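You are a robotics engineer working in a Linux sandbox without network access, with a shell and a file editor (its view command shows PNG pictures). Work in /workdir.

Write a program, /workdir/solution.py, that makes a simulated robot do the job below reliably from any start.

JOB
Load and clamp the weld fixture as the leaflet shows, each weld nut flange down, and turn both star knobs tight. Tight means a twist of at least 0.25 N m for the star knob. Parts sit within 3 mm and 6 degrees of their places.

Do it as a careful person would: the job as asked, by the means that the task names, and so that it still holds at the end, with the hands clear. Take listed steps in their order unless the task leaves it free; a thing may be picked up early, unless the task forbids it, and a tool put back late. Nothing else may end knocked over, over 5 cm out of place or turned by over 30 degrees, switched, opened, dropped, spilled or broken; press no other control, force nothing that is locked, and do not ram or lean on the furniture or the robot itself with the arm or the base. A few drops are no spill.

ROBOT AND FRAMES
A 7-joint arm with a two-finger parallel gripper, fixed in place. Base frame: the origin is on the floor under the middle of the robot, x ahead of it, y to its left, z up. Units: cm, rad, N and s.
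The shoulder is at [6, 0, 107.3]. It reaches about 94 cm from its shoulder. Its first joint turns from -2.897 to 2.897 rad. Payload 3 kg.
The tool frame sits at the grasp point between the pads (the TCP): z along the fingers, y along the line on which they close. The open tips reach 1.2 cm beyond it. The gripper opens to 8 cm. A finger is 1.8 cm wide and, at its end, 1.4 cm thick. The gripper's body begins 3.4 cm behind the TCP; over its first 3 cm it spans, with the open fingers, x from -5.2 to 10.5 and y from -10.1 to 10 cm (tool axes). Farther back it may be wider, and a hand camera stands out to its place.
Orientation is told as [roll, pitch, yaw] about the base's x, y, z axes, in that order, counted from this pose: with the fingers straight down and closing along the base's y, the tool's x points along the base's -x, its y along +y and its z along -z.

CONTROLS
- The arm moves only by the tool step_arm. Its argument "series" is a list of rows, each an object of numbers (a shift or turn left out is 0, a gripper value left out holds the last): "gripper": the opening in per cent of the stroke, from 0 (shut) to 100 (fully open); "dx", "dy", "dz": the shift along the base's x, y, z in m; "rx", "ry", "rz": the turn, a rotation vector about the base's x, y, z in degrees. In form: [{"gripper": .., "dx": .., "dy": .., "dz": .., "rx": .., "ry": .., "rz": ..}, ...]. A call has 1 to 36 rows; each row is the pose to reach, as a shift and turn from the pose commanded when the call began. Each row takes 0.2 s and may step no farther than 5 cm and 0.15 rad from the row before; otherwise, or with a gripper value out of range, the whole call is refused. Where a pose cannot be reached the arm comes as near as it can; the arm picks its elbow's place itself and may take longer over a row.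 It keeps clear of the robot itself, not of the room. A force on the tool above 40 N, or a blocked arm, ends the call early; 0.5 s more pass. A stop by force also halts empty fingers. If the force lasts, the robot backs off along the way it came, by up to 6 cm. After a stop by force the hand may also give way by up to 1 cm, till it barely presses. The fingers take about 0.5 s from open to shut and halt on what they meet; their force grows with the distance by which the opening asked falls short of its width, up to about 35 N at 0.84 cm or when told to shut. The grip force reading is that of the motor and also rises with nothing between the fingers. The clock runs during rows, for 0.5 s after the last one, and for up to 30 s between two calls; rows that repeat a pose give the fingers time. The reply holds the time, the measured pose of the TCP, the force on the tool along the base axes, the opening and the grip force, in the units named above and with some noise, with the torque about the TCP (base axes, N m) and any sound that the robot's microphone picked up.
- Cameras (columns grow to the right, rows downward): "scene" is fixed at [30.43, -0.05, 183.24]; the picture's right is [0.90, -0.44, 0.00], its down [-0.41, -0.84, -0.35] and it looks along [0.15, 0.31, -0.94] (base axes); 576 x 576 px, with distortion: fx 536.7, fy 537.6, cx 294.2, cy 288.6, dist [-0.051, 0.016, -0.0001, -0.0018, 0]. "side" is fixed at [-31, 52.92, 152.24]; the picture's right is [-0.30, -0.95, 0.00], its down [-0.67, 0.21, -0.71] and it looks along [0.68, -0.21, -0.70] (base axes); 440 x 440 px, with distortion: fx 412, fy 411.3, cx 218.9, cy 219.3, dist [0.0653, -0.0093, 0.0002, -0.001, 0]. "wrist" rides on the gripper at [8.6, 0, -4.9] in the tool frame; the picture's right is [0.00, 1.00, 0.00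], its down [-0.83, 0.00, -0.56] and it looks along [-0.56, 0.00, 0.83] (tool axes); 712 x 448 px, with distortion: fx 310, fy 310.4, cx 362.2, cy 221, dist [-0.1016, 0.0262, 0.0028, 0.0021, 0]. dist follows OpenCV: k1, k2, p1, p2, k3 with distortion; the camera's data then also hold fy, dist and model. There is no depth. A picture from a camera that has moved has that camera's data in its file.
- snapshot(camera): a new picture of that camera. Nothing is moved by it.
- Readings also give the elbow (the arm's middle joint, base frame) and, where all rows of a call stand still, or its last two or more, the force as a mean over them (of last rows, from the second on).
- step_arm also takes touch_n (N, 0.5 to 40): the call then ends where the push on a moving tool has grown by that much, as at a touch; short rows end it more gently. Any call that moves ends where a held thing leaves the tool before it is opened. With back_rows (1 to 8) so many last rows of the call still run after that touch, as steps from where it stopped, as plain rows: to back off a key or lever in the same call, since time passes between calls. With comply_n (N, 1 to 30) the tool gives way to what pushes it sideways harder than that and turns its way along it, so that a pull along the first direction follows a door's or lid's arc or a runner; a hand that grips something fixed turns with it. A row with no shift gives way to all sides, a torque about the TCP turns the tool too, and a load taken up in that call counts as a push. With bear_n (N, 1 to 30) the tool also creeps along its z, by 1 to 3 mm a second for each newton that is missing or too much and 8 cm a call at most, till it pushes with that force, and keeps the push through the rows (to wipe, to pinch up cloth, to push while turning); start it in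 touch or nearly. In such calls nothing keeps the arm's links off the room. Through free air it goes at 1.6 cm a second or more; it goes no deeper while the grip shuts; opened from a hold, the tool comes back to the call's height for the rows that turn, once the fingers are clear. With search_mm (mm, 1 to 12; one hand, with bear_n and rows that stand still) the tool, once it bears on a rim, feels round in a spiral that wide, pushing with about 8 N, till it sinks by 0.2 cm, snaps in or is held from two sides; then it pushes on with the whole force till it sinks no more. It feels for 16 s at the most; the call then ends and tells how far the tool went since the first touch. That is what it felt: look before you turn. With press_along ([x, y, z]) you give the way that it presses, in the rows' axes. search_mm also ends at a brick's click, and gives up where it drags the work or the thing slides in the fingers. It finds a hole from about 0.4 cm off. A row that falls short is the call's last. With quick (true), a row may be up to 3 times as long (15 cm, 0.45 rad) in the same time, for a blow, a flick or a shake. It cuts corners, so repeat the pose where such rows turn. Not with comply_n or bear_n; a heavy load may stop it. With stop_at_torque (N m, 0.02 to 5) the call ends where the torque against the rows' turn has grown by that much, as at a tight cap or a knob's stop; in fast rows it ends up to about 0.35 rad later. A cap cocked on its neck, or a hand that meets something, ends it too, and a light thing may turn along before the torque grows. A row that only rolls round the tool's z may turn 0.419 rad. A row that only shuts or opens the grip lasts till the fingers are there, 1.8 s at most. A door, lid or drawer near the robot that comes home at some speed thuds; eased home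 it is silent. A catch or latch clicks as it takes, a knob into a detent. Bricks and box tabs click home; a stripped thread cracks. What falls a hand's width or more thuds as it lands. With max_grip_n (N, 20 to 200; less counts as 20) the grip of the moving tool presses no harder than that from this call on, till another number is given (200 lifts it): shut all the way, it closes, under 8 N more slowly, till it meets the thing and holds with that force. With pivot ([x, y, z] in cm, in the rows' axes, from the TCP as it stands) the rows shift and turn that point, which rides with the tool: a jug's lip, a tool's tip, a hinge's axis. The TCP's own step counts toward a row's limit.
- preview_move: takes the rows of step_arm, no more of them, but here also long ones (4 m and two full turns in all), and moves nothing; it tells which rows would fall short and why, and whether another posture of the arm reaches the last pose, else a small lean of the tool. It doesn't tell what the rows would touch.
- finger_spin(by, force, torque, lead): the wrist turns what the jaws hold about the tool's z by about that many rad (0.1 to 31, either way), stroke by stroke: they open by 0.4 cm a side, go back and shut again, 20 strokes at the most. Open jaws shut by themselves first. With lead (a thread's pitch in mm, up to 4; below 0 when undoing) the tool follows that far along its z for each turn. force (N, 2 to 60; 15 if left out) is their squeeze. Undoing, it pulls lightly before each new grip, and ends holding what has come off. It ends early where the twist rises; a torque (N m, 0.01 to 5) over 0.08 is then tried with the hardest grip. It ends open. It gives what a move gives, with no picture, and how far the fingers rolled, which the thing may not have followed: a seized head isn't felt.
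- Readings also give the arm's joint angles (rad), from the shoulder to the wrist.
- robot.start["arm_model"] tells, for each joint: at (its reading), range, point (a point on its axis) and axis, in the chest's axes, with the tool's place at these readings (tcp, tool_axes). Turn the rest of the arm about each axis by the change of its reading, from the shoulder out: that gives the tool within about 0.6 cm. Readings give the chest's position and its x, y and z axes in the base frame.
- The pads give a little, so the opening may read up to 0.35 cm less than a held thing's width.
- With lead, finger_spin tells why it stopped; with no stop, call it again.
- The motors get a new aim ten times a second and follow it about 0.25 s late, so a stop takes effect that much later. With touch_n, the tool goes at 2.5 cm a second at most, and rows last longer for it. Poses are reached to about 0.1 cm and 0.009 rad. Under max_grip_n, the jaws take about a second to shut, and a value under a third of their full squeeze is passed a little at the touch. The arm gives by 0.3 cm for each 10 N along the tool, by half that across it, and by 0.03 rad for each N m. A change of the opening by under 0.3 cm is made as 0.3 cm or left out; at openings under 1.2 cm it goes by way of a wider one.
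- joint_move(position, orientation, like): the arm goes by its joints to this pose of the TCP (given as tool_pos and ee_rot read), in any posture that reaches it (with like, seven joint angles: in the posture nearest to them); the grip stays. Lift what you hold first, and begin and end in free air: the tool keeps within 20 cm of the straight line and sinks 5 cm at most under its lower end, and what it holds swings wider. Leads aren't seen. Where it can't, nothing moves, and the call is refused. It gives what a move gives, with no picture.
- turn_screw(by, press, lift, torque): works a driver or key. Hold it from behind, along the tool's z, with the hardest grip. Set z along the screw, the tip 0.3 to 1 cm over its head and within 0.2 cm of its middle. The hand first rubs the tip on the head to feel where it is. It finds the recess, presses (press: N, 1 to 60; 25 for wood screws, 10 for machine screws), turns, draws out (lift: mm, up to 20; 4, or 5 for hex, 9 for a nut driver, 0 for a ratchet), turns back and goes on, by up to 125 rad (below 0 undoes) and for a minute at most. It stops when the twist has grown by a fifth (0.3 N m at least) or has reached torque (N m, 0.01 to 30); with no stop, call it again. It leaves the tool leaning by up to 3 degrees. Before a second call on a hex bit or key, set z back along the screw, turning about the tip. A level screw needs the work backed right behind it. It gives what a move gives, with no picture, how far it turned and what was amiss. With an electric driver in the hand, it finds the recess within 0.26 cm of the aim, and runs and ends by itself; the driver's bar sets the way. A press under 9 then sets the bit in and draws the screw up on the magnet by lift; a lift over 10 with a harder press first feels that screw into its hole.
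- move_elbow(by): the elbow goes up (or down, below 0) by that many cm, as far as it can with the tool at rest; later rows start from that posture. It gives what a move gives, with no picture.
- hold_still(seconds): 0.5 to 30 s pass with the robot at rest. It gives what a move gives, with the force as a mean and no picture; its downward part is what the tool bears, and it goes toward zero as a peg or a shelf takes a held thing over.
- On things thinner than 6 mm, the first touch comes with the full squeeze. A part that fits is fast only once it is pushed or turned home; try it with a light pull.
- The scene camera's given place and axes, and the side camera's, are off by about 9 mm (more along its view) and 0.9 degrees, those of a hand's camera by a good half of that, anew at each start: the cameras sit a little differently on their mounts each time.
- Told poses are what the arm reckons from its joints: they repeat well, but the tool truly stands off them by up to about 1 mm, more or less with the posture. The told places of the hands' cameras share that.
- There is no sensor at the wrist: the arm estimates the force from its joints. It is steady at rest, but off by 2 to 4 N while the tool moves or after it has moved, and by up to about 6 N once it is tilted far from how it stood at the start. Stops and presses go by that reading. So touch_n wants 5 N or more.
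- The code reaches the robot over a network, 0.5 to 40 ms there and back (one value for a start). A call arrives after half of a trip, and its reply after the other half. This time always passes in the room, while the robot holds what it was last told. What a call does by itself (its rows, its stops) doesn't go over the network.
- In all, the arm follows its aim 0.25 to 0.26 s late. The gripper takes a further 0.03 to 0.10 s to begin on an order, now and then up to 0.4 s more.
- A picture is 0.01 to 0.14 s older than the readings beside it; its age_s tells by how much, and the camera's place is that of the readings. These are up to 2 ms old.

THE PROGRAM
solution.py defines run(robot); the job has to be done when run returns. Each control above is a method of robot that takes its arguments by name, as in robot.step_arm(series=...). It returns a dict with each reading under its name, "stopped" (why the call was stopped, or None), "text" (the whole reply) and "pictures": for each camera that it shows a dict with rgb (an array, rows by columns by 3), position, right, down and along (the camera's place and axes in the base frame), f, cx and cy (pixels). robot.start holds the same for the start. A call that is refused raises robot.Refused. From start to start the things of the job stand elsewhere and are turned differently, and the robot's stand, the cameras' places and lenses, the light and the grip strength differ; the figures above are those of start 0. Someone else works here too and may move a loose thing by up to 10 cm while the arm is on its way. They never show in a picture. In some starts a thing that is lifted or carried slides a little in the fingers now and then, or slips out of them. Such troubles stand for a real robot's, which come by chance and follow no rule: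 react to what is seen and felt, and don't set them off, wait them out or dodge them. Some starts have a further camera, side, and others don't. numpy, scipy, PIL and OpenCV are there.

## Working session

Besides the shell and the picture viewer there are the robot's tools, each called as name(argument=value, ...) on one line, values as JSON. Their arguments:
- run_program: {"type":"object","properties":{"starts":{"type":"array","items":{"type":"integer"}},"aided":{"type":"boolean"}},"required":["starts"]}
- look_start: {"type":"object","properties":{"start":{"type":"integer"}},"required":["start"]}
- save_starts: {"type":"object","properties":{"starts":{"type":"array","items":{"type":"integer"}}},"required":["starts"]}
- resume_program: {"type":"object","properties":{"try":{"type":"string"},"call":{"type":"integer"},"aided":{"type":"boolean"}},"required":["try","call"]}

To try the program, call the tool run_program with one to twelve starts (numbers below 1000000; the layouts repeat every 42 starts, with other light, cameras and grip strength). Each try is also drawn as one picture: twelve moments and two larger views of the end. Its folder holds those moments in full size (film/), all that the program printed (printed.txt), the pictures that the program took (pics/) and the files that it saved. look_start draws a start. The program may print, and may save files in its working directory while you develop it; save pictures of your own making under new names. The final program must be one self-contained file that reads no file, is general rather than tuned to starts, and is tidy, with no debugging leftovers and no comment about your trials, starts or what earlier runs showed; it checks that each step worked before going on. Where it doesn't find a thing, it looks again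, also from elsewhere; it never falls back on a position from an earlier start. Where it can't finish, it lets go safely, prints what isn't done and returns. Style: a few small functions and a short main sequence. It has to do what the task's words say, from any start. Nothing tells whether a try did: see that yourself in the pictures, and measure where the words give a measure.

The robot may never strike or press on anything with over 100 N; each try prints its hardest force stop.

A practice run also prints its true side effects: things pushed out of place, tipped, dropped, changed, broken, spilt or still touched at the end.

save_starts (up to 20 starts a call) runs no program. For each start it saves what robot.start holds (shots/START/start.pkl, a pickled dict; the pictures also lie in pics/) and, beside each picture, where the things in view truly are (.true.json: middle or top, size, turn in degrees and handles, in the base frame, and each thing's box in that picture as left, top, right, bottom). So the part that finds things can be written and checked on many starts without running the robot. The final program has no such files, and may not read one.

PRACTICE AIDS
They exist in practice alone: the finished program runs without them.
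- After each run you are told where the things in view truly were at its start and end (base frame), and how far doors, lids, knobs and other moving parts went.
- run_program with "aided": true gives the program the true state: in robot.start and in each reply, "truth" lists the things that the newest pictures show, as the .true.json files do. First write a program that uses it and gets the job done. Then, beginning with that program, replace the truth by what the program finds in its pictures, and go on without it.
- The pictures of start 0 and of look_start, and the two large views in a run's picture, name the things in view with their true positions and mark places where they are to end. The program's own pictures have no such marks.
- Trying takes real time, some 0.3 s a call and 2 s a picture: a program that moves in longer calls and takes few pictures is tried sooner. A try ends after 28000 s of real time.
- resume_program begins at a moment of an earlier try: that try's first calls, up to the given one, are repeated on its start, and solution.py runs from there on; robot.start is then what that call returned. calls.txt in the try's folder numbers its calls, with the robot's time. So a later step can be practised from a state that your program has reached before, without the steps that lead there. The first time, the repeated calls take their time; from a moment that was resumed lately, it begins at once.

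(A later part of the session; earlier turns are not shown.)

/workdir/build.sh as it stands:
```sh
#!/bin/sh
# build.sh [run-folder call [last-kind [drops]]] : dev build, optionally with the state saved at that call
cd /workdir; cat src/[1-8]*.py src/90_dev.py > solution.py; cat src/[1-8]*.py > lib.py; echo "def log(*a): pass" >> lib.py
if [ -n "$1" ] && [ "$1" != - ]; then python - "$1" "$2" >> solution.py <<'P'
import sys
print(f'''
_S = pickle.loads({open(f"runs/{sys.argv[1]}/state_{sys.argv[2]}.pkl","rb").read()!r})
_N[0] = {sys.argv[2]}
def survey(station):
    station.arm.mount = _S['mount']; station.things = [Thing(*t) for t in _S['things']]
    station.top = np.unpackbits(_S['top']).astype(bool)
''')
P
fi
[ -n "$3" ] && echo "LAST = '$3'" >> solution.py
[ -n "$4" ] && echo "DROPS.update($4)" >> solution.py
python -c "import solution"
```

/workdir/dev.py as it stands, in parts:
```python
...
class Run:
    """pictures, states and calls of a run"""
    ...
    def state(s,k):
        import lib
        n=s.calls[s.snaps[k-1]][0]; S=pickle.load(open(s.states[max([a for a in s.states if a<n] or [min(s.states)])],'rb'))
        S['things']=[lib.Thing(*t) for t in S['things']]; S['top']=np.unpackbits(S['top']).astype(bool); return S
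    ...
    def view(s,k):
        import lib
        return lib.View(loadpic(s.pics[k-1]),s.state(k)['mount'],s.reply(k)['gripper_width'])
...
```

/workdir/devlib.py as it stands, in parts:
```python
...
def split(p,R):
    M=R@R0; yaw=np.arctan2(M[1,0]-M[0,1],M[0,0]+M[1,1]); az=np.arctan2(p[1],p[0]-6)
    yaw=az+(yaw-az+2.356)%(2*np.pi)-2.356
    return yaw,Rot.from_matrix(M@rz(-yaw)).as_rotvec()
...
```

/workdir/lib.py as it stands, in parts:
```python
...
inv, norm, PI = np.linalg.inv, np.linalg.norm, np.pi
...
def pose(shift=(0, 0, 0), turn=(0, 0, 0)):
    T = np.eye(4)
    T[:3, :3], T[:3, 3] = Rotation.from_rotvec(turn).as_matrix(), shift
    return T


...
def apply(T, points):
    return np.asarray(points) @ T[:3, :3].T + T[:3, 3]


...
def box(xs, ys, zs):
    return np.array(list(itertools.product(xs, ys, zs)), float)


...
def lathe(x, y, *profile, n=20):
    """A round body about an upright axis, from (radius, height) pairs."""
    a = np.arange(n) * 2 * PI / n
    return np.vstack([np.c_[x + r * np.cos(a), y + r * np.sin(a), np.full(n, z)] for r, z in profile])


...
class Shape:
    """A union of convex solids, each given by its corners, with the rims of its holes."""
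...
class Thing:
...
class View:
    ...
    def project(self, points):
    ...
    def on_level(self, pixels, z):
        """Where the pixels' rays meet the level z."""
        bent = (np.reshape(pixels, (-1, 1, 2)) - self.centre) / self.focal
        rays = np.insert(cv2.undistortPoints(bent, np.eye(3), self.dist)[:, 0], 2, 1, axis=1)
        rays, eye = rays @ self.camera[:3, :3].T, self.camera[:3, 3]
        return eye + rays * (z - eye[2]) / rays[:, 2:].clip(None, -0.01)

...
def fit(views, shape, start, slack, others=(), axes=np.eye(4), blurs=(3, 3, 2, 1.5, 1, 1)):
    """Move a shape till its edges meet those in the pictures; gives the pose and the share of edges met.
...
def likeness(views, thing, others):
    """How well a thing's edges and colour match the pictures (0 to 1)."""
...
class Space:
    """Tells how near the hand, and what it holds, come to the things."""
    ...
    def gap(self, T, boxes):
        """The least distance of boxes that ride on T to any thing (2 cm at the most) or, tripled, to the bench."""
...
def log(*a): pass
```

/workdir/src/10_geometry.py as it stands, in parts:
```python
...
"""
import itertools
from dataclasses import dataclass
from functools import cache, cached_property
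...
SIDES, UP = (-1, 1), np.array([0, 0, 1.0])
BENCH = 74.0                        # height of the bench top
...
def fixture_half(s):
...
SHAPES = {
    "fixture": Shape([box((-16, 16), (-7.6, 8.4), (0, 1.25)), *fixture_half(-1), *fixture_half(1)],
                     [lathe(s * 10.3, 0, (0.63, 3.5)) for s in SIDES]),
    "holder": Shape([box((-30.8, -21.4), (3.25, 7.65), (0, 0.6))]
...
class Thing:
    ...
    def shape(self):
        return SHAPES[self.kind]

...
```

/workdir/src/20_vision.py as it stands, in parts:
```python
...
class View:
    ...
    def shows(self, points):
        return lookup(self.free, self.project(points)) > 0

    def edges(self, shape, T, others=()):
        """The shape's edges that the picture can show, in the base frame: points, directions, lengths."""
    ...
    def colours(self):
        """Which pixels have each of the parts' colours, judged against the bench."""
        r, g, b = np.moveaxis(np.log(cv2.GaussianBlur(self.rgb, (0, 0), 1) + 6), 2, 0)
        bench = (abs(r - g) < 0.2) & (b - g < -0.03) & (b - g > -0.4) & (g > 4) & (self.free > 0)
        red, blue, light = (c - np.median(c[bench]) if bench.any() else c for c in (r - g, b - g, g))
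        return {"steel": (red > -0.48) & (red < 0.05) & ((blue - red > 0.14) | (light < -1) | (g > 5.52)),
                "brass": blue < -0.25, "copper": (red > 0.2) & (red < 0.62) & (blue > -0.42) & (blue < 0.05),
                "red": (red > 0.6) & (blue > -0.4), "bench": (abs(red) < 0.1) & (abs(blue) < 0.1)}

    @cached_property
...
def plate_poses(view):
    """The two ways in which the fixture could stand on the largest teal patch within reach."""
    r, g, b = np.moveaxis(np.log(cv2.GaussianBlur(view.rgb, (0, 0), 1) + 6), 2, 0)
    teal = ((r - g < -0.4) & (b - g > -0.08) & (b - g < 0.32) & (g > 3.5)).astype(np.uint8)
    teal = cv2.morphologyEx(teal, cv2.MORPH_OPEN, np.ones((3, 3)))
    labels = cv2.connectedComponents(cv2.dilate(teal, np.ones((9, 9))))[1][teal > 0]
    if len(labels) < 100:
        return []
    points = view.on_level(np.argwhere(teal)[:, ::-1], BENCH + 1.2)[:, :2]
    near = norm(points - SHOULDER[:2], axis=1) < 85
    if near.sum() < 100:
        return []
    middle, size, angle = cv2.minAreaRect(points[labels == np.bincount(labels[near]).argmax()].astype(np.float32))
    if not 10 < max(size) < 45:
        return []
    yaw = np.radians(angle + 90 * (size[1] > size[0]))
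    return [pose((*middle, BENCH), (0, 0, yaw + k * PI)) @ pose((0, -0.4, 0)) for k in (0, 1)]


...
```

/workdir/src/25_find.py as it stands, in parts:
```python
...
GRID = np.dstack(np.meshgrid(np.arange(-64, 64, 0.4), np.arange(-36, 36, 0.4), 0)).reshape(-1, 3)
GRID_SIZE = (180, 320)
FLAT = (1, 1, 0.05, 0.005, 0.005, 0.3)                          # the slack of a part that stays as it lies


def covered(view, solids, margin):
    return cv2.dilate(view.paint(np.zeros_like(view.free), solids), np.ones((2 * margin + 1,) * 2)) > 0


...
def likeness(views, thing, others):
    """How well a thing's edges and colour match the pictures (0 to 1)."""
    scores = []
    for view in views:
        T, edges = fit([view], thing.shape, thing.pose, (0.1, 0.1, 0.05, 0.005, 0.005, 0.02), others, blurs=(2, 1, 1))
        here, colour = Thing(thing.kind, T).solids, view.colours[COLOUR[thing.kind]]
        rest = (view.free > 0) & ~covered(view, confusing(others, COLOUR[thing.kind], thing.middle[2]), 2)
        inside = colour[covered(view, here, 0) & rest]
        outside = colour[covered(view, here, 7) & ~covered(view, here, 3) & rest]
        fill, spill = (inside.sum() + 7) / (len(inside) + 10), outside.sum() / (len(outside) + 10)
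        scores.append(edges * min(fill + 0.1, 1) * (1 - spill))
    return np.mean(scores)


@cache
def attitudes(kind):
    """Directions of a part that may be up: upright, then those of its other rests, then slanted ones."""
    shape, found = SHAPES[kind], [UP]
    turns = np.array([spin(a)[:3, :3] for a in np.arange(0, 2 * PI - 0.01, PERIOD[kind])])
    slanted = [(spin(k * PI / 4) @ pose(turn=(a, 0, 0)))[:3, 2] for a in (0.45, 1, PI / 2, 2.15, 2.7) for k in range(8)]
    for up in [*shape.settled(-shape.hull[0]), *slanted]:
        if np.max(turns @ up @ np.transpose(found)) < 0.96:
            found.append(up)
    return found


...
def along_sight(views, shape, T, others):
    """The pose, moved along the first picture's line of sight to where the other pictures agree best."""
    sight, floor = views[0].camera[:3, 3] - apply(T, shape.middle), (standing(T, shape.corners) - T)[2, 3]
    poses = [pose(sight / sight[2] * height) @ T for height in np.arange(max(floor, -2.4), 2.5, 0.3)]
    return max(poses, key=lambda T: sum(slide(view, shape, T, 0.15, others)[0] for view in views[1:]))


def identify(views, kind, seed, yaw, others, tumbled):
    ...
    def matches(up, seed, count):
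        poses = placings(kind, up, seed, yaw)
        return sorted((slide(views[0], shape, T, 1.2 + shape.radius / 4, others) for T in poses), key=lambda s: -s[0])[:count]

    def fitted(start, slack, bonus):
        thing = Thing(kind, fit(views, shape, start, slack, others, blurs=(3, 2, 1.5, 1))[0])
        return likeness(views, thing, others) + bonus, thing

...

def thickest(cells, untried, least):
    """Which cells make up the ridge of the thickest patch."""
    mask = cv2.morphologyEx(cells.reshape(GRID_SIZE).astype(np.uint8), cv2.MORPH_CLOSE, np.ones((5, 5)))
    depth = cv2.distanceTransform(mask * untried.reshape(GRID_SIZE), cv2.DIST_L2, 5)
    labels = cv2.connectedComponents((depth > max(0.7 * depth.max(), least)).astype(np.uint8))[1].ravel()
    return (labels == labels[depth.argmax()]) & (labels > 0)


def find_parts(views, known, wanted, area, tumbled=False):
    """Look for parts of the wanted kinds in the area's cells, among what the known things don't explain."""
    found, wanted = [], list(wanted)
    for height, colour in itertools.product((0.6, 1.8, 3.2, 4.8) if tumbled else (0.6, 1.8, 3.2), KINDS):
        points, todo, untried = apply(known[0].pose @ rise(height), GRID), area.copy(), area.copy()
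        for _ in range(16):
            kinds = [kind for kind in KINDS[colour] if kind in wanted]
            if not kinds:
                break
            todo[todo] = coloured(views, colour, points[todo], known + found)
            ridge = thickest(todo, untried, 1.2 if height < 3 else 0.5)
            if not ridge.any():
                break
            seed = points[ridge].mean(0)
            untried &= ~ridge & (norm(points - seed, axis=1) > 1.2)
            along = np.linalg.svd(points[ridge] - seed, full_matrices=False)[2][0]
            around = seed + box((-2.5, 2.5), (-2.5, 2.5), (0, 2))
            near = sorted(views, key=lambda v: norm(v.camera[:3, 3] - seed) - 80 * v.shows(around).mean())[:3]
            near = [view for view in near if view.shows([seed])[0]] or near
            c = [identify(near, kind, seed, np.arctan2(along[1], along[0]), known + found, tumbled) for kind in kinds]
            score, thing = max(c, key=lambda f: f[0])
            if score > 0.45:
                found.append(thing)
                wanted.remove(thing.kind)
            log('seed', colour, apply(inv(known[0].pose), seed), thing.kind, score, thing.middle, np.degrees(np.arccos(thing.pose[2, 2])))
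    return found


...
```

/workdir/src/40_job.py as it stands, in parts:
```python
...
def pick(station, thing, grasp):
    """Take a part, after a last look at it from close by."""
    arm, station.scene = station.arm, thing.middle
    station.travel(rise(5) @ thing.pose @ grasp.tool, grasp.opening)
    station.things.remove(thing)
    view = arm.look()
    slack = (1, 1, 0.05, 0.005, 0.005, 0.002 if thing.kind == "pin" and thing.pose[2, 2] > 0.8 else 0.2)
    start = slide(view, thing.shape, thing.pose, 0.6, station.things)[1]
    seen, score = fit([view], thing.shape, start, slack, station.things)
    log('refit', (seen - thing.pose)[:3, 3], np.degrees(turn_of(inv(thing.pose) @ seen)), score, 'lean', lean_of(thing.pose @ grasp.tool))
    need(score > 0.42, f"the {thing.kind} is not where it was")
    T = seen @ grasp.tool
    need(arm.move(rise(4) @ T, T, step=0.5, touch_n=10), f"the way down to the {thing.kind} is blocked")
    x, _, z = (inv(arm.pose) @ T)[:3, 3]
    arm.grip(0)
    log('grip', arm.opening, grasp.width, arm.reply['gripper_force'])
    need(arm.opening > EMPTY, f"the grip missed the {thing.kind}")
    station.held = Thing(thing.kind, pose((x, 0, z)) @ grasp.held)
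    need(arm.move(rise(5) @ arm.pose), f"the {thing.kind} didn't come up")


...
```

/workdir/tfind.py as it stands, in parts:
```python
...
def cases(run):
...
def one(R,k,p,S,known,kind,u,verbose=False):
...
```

View /workdir/v/a.png

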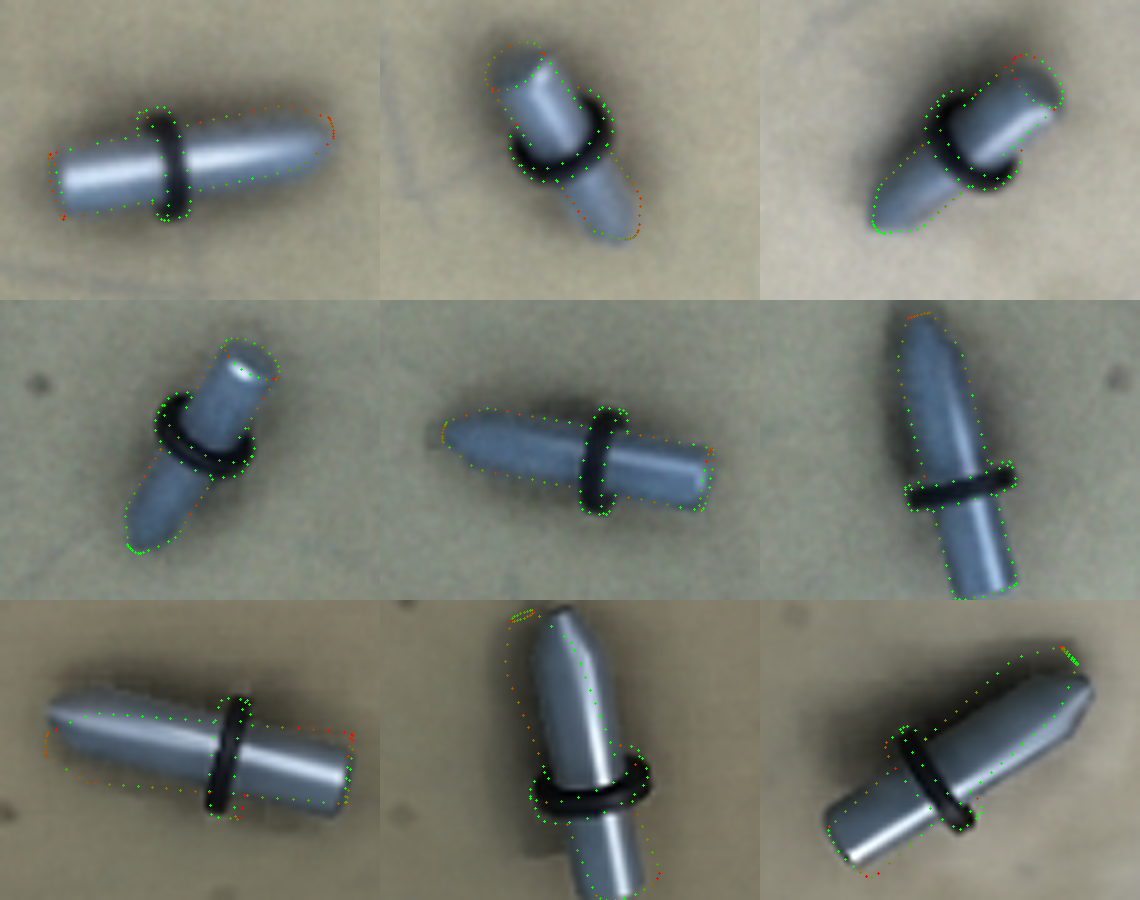

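```bash
cd /workdir && cat > tpin.py <<'E'
from tfind import *
def polish(views,t,known):
    best=(likeness(views,t,known),t); rng=np.random.default_rng(0)
    for k in range(30):
        m=pose(best[1].middle); st=m@pose(rng.normal(0,.1,3),rng.normal(0,(.04,.04,.12)))@inv(m)@best[1].pose
        c=Thing(t.kind,fit(views,t.shape,st,(1,1,.4,.2,.2,.3),known,blurs=(2,1.5,1,1))[0]); s=likeness(views,c,known)
        if s>best[0]: best=(s,c)
    return best
D=[]
for r,ks in (('023_start18',(14,21,25)),('020_start15',(14,21)),('023_start21',(14,18)),('020_start16',(14,)),('023_start20',(18,))):
    for c in cases(r):
        if c[1] in ks:
            views,f,L=one(*c); s,t=polish(views,f[0],c[4]); print('  ->',round(s,2),round(norm(t.middle-c[6]['centre']),2),round(np.degrees(np.arccos(t.pose[2,2]))))
            D.append((views,t.pose,c[4]))
def sh(p):
    r,z0,z1,R,zt,rt,h=p
    return Shape([lathe(0,0,(r,0),(r,z0)),lathe(0,0,(R,z0),(R,z1)),lathe(0,0,(r,z1),(r,zt),(rt,h))])
def score(p):
    S=sh(p); return np.mean([fit(v,S,T,(.2,.2,.2,.05,.05,.05),k,blurs=(1.5,1,1))[1] for v,T,k in D])
p=np.array([.58,1.73,2.12,.98,4.26,.2,4.98]); b=score(p); print(b)
for it in range(3):
    for i,d in enumerate((.02,.03,.03,.02,.1,.04,.04)):
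        for s in (1,-1):
            while True:
                q=p.copy(); q[i]+=s*d; v=score(q)
                if v>b+1e-4: p,b=q,v
                else: break
    print(p.round(2),round(b,3))
E
python tpin.py
```

```text
023_start18 14 pin [-22.7, -1.9, 0.9] e0.25 t97/100 [0.45] 3s
  -> 0.58 0.11 98
023_start18 21 pin [-45.7, -10.2, 0.9] e0.11 t100/100 [0.52] 3s
  -> 0.57 0.05 99
023_start18 25 pin [-46.8, -9.7, 0.9] e0.21 t99/100 [0.46] 3s
  -> 0.58 0.06 98
020_start15 14 pin [-5.6, -13.1, 0.9] e0.17 t99/100 [0.51] 3s
  -> 0.63 0.14 99
020_start15 21 pin [-21.8, -11.5, 0.9] e0.19 t99/100 [0.65] 3s
  -> 0.65 0.2 98
023_start21 14 pin [-12.7, -6.0, 2.3] e0.45 t104/100 WRONG [0.24, 0.47] 6s
  -> 0.61 0.16 102
023_start21 18 pin [-23.6, -13.8, 0.9] e0.06 t100/100 [0.46] 3s
  -> 0.69 0.16 99
020_start16 14 pin [-7.2, 11.4, 0.9] e0.13 t99/100 [0.55] 3s
  -> 0.61 0.07 99
023_start20 18 pin [-9.6, -8.5, 1.0] e0.12 t103/103 [0.77] 3s
  -> 0.77 0.12 103
0.6472261908162844
[0.58 1.79 2.12 0.98 4.26 0.2  4.98] 0.653
[0.58 1.79 2.12 0.98 4.26 0.2  4.98] 0.653
[0.58 1.79 2.12 0.98 4.26 0.2  4.98] 0.653
```

```bash
cd /workdir && python - <<'E'
from tfind import *
for c in cases('023_start18'):
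    if c[1]==36:
        R,k=c[0],c[1]
        for j,offs in ((k-2,[(-8,10),(10,-10),(0,-18)]),(k,[(10,20),(10,-12),(-4,10)])):
            v=R.view(j); u=v.project([c[6]['centre']])[0].astype(int)
            r, g, b = np.moveaxis(np.log(cv2.GaussianBlur(v.rgb, (0, 0), 1) + 6), 2, 0)
            bench = (abs(r - g) < 0.2) & (b - g < -0.03) & (b - g > -0.4) & (g > 4) & (v.free > 0)
            m=[np.median(x[bench]) for x in (r-g,b-g,g)]; print('bench',np.round(m,2))
            for o in offs:
                x,y=u+o; print(v.rgb[y,x],np.round([(r-g)[y,x]-m[0],(b-g)[y,x]-m[1],g[y,x]-m[2]],2))
E
```

```text
bench [ 0.01 -0.12  5.05]
[183. 122.  97.] [ 0.38 -0.11 -0.19]
[72. 60. 50.] [ 0.14 -0.06 -0.85]
[81. 68. 58.] [ 0.14 -0.05 -0.74]
bench [ 0.01 -0.1   5.06]
[255. 248. 223.] [ 0.01 -0.    0.48]
[68. 48. 38.] [ 0.32 -0.09 -1.11]
[111.  80.  67.] [ 0.24 -0.04 -0.42]
```

```bash
cd /workdir && cp -r src old/src_b && python - <<'E'
def sub(f,a,b):
    s=open(f).read(); assert s.count(a)==1,(f,a,s.count(a)); open(f,'w').write(s.replace(a,b))
sub('src/10_geometry.py','import itertools\n','import copy\nimport itertools\n')
sub('src/20_vision.py','''        red, blue, light = (c - np.median(c[bench]) if bench.any() else c for c in (r - g, b - g, g))
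''','''        red, blue, light = (c - np.median(c[bench]) if bench.any() else c for c in (r - g, b - g, g))
''')
sub('src/20_vision.py','''"bench": (abs(red) < 0.1) & (abs(blue) < 0.1)}
''','''"bench": (abs(red) < 0.1) & (abs(blue) < 0.1) & (r < 5.54),
                "teal": (r - g < -0.4) & (b - g > -0.08) & (b - g < 0.32) & (g > 3.5)}
''')
sub('src/20_vision.py','''    r, g, b = np.moveaxis(np.log(cv2.GaussianBlur(view.rgb, (0, 0), 1) + 6), 2, 0)
    teal = ((r - g < -0.4) & (b - g > -0.08) & (b - g < 0.32) & (g > 3.5)).astype(np.uint8)
    teal = cv2.morphologyEx(teal, cv2.MORPH_OPEN, np.ones((3, 3)))
''','''    teal = cv2.morphologyEx(view.colours["teal"].astype(np.uint8), cv2.MORPH_OPEN, np.ones((3, 3)))
''')
f='src/25_find.py'
sub(f,'''        inside = colour[covered(view, here, 0) & rest]
''','''        inside = np.maximum(colour, 0.7 * ~(view.colours["bench"] | view.colours["teal"]))[covered(view, here, 0) & rest]
''')
sub(f,'''@cache
def attitudes''','''def unexplained(view, known):
    """A copy of the view that is blind along the known things' edges."""
    lines = np.zeros_like(view.free)
    for thing in known:
        u, v = view.project(view.edges(thing.shape, thing.pose)[0]).round().astype(int).T
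        lines[v, u] = 1
    rest = copy.copy(view)
    rest.colours, rest.free = view.colours, view.free * (cv2.dilate(lines, np.ones((5, 5))) == 0)
    rest.edge_maps = [edges * rest.free for edges in view.edge_maps]
    return rest


@cache
def attitudes''')
s=open(f).read(); a=s.index('    def fitted(start, slack, bonus)'); b=s.index('def thickest')
s=s[:a]+'''    def fitted(start, slack):
        thing = Thing(kind, fit(views, shape, start, slack, others, blurs=(3, 2, 1.5, 1))[0])
        return likeness(views, thing, others) + 0.015 * (slack is FLAT), thing

    def polished(best):
        for turn in np.random.default_rng(0).normal(0, (0.05, 0.05, 0.13), (14, 3)):
            about = pose(best[1].middle)
            best = max(best, fitted(about @ pose(turn=turn) @ inv(about) @ best[1].pose, ASKEW), key=lambda f: f[0])
        return best

    found = [fitted(T, FLAT) for _, T in matches(UP, (*seed[:2], BENCH), 5)]
    if tumbled or kind == "pin":
        starts = sorted((start for up in attitudes(kind) for start in matches(up, seed, 2)), key=lambda s: -s[0])
        askew = sorted((fitted(along_sight(views, shape, T, others), ASKEW) for _, T in starts[:22]), key=lambda f: -f[0])
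        found += [polished(best) for best in askew[:2] if best[0] > 0.25]
    return max(found, key=lambda f: f[0])


'''+s[b:]
s=s.replace('''# the slack of a part that stays as it lies
''','''# the slack of a part that stays as it lies
ASKEW = (1, 1, 0.4, 0.2, 0.2, 0.3)                              # and of one that may lie any way
''')
s=s.replace('''            near = [view for view in near if view.shows([seed])[0]] or near
''','''            near = [unexplained(view, known + found) for view in [v for v in near if v.shows([seed])[0]] or near]
''')
s=s.replace("known + found, tumbled) for kind in kinds]","known + found, kind == tumbled) for kind in kinds]").replace("area, tumbled=False)","area, tumbled=None)")
open(f,'w').write(s)
E
./build.sh && (python tfind.py 023 > /tmp/a.txt 2>&1 & python tfind.py 020 019 022 > /tmp/b.txt 2>&1; wait; cat /tmp/a.txt /tmp/b.txt | cut -c1-170 | sed 's/_start/_/')
```

```text
023_18 14 pin [-22.7, -1.9, 0.9] e0.11 t99/100 [0.59] 6s
023_18 21 pin [-45.7, -10.2, 0.9] e0.07 t98/100 [0.57] 6s
023_18 25 pin [-46.8, -9.7, 0.9] e0.07 t98/100 [0.58] 6s
023_18 36 block [-9.8, -3.0, 3.7] e0.09 t79/80 [0.64] 10s
023_18 53 pillar [0.7, -9.5, 2.1] e0.04 t13/13 [0.17, 0.78] 25s
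023_18 60 doubler [-11.8, -11.0, 0.7] e0.14 t179/180 [0.59] 14s
023_19 14 pin [-10.3, 4.9, 2.5] e0.20 t83/85 [0.39, 0.58] 11s
023_19 21 pin [-42.5, -7.2, 0.9] e0.19 t98/100 [0.14, 0.54] 10s
023_19 38 block [-3.9, -10.4, 2.1] e0.11 t92/92 [0.68] 10s
023_20 18 pin [-9.6, -8.5, 1.0] e0.11 t104/103 [0.76] 6s
023_21 14 pin [-12.7, -6.0, 2.3] e0.17 t103/100 [0.41, 0.63] 12s
023_21 18 pin [-23.6, -13.8, 0.9] e0.18 t102/100 [0.68] 6s
023_21 32 block [1.1, -7.4, 2.7] e0.07 t125/124 [0.84] 10s
023_21 43 pillar [1.4, -5.1, 3.2] e0.13 t14/14 [0.3, 0.03, 0.02, 0.04, 0.83] 50s
023_21 54 doubler [-15.3, -10.7, 0.7] e0.09 t180/180 [0.83] 15s
023_21 72 nut [-10.6, -3.9, 1.9] e0.11 t176/180 [0.84] 8s
020_15 14 pin [-5.6, -13.1, 0.9] e0.41 t99/100 WRONG [0.59] 7s
020_15 21 pin [-21.8, -11.5, 0.9] e0.20 t98/100 [0.65] 6s
020_15 40 block [-21.1, 10.4, 1.5] e0.14 t89/90 [0.81] 10s
020_15 54 doubler [-26.4, 8.8, 1.6] e0.09 t30/30 [0.76] 13s
020_15 73 nut [-24.6, -3.5, 0.5] e0.18 t177/180 [0.87] 8s
020_15 86 nut [-27.6, -7.8, 0.5] e0.20 t177/180 [0.88] 8s
020_15 94 nut [-28.4, -8.6, 1.0] e0.12 t110/106 [0.69] 8s
020_15 105 bracket [22.9, 7.2, 2.1] e0.11 t89/90 [0.75] 15s
020_15 136 knob [24.7, -7.8, 1.0] e7.36 t0/180 WRONG [0.91] 9s
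020_15 147 knob [27.0, -12.5, 1.7] e0.11 t90/90 [0.67] 9s
020_16 14 pin [-7.2, 11.4, 0.9] e0.08 t99/100 [0.61] 6s
020_16 48 nut [-34.9, -3.2, 0.5] e0.16 t179/180 [0.88] 8s
020_16 61 nut [-41.8, -1.0, 0.5] e0.13 t179/180 [0.91] 8s
020_16 65 nut [-41.5, -1.6, 0.9] e0.12 t100/104 [0.74] 8s
020_16 83 cleat [28.3, 3.2, 0.2] e0.08 t145/145 [0.73] 14s
020_16 97 strap [19.1, -12.8, 1.0] e0.07 t90/90 [0.94] 14s
020_16 108 strap [26.4, -10.3, 1.0] e0.12 t90/90 [0.92] 14s
020_16 112 strap [27.2, -11.2, 1.0] e0.13 t90/90 [0.91] 14s
020_17 24 block [-12.1, -18.8, 1.5] e0.18 t90/90 [0.79] 11s
020_17 53 nut [-16.9, 2.9, 0.9] e0.15 t103/104 [0.81] 8s
020_17 73 bracket [25.8, -5.8, 1.6] e0.05 t97/97 [0.81] 16s
020_17 106 strap [20.1, -16.5, 1.0] e0.16 t90/90 [0.91] 15s
020_17 113 strap [27.0, -11.1, 1.0] e0.17 t90/90 [0.94] 15s
020_17 117 strap [25.9, -10.8, 1.0] e0.14 t90/90 [0.9] 15s
020_17 121 strap [27.7, -11.4, 1.0] e0.16 t90/90 [0.88] 14s
020_17 129 strap [30.1, -10.1, 0.6] e0.06 t179/180 [0.88] 15s
020_17 136 knob [24.1, -2.5, 1.0] e0.14 t179/180 [0.87] 10s
020_17 143 knob [28.5, -2.2, 1.7] e0.15 t90/90 [0.73] 9s
019_7 4 nut [-32.8, -9.4, 1.0] e0.19 t106/106 [0.77] 8s
```

```bash
cd /workdir && sed -i 's/known + found, kind == tumbled) for kind/known + found, tumbled) for kind/; s/area, tumbled=None)/area, tumbled=False)/' src/25_find.py && sed -i 's/need(score > 0.42, f"the {thing.kind} is not where/need(score > 0.37, f"the {thing.kind} is not where/' src/40_job.py && ./build.sh && cat > tfalse.py <<'E'
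from tfind import *
for a in sys.argv[1:]:
    r,k=a.split(':')
    for c in cases(r):
        if c[1]==int(k):
            views,f,L=one(*c); R,k,p,S,known,kind,u=c; L.clear(); t0=time.time()
            area=S['top']&(norm((apply(known[0].pose,GRID)-p)[:,:2],axis=1)<22)
            g=find_parts(views,known+f,['cleat','doubler','pin','bracket','nut','block','strap','knob'],area,True)
            print('   ',[(a[3],a[2].round().astype(int).tolist(),round(float(a[4]),2)) for a in sorted(L,key=lambda a:-a[4])[:5]],len(L),round(time.time()-t0))
E
(python tfalse.py 023_start20:18 023_start21:72 > /tmp/a.txt 2>&1 & python tfalse.py 023_start19:14 023_start18:36 > /tmp/b.txt 2>&1; wait; cat /tmp/a.txt /tmp/b.txt | cut -c1-250)
```

```text
023_start20 18 pin [-9.6, -8.5, 1.0] e0.11 t104/103 [0.76] 6s
    [('cleat', [0, -6, 2], 0.55), ('pin', [1, -8, 3], 0.36), ('doubler', [4, 4, 5], 0.13), ('doubler', [1, 4, 5], 0.12), ('pin', [-29, 6, 3], 0.11)] 10 114
023_start21 72 nut [-10.6, -3.9, 1.9] e0.11 t176/180 [0.84] 8s
    [('doubler', [-17, -24, 5], 0.49), ('pin', [0, -6, 2], 0.47), ('cleat', [-1, -24, 5], 0.3), ('cleat', [-9, -7, 5], 0.29), ('cleat', [1, -7, 3], 0.27)] 8 138
023_start19 14 pin [-10.3, 4.9, 2.5] e0.20 t83/85 [0.39, 0.58] 11s
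    [('pin', [0, -6, 2], 0.39), ('cleat', [-1, -6, 3], 0.38), ('cleat', [-8, 5, 5], 0.16), ('cleat', [7, 7, 3], 0.08), ('cleat', [3, 5, 5], 0.07)] 9 173
023_start18 36 block [-9.8, -3.0, 3.7] e0.09 t79/80 [0.64] 10s
    [('pin', [0, -6, 2], 0.51), ('doubler', [2, -6, 3], 0.37), ('cleat', [2, 6, 3], 0.33), ('doubler', [-8, 6, 3], 0.1), ('cleat', [-15, -3, 3], 0.08)] 11 204
```

```bash
cd /workdir && python - <<'E'
from tfind import *
for r in ('023_start20','023_start19','023_start21'):
    R=Run(r); F=R.state(1)['things'][0].pose
    for k in (2,3,4):
        v=R.view(k); m=(v.rgb.min(2)>.5*np.percentile(v.rgb[covered(v,[apply(F,box((-3.3,3.3),(-7.4,-5.2),[1.25]))],0)].min(1),90)+20)&covered(v,[apply(F,box((-3.4,3.4),(-7.5,-4.8),[1.25]))],0)
        P=apply(inv(F),v.on_level(np.argwhere(m)[:,::-1],F[2,3]+1.27)); print(np.percentile(P[:,:2],[.5,99.5],axis=0).round(2).T.tolist())
E
```

```text
[[-2.92, 3.12], [-6.91, -5.65]]
[[-3.13, 2.87], [-6.9, -5.58]]
[[-2.97, 3.04], [-6.92, -5.61]]
[[-2.93, 3.2], [-6.89, -5.58]]
[[-3.17, 2.97], [-6.95, -5.58]]
[[-3.06, 3.0], [-6.95, -5.65]]
[[-2.88, 3.03], [-6.85, -5.63]]
[[-3.1, 2.91], [-6.87, -5.63]]
[[-3.0, 2.96], [-6.87, -5.63]]
```

```bash
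cd /workdir && python - <<'E'
def sub(f,a,b):
    s=open(f).read(); assert s.count(a)==1,(f,a,s.count(a)); open(f,'w').write(s.replace(a,b))
sub('src/10_geometry.py','''Shape([box((-16, 16), (-7.6, 8.4), (0, 1.25)), *fixture_half(-1), *fixture_half(1)],
''','''Shape([box((-16, 16), (-7.6, 8.4), (0, 1.25)), box((-3, 3), (-6.9, -5.62), (1.25, 1.28)),
                      *fixture_half(-1), *fixture_half(1)],
''')
sub('src/25_find.py','''            if score > 0.45:
''','''            if score > 0.45 and Space(known + found).gap(thing.pose, thing.shape.bounds) < 1.5:
''')
E
./build.sh && (python tfalse.py 023_start20:18 023_start21:72 > /tmp/a.txt 2>&1 & python tfalse.py 023_start18:36 > /tmp/b.txt 2>&1; wait; cat /tmp/a.txt /tmp/b.txt | cut -c1-250)
```

```text
023_start20 18 pin [-9.6, -8.5, 1.0] e0.11 t104/103 [0.76] 6s
    [('doubler', [2, -10, 5], 0.45), ('doubler', [-6, -10, 5], 0.4), ('cleat', [1, 4, 5], 0.28), ('cleat', [4, 4, 5], 0.21), ('cleat', [-8, 6, 3], 0.11)] 9 151
023_start21 72 nut [-10.6, -3.9, 1.9] e0.11 t176/180 [0.84] 9s
    [('doubler', [-17, -24, 5], 0.49), ('cleat', [-1, -24, 5], 0.3), ('cleat', [-9, -7, 5], 0.29), ('cleat', [-8, -24, 5], 0.04), ('cleat', [-4, -25, 3], 0.03)] 6 112
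023_start18 36 block [-9.8, -3.0, 3.7] e0.09 t79/80 [0.64] 10s
    [('cleat', [2, 6, 3], 0.33), ('doubler', [-8, 6, 3], 0.1), ('cleat', [-15, -3, 3], 0.08), ('doubler', [-7, -25, 5], 0.05), ('cleat', [-15, -6, 3], 0.05)] 9 171
```

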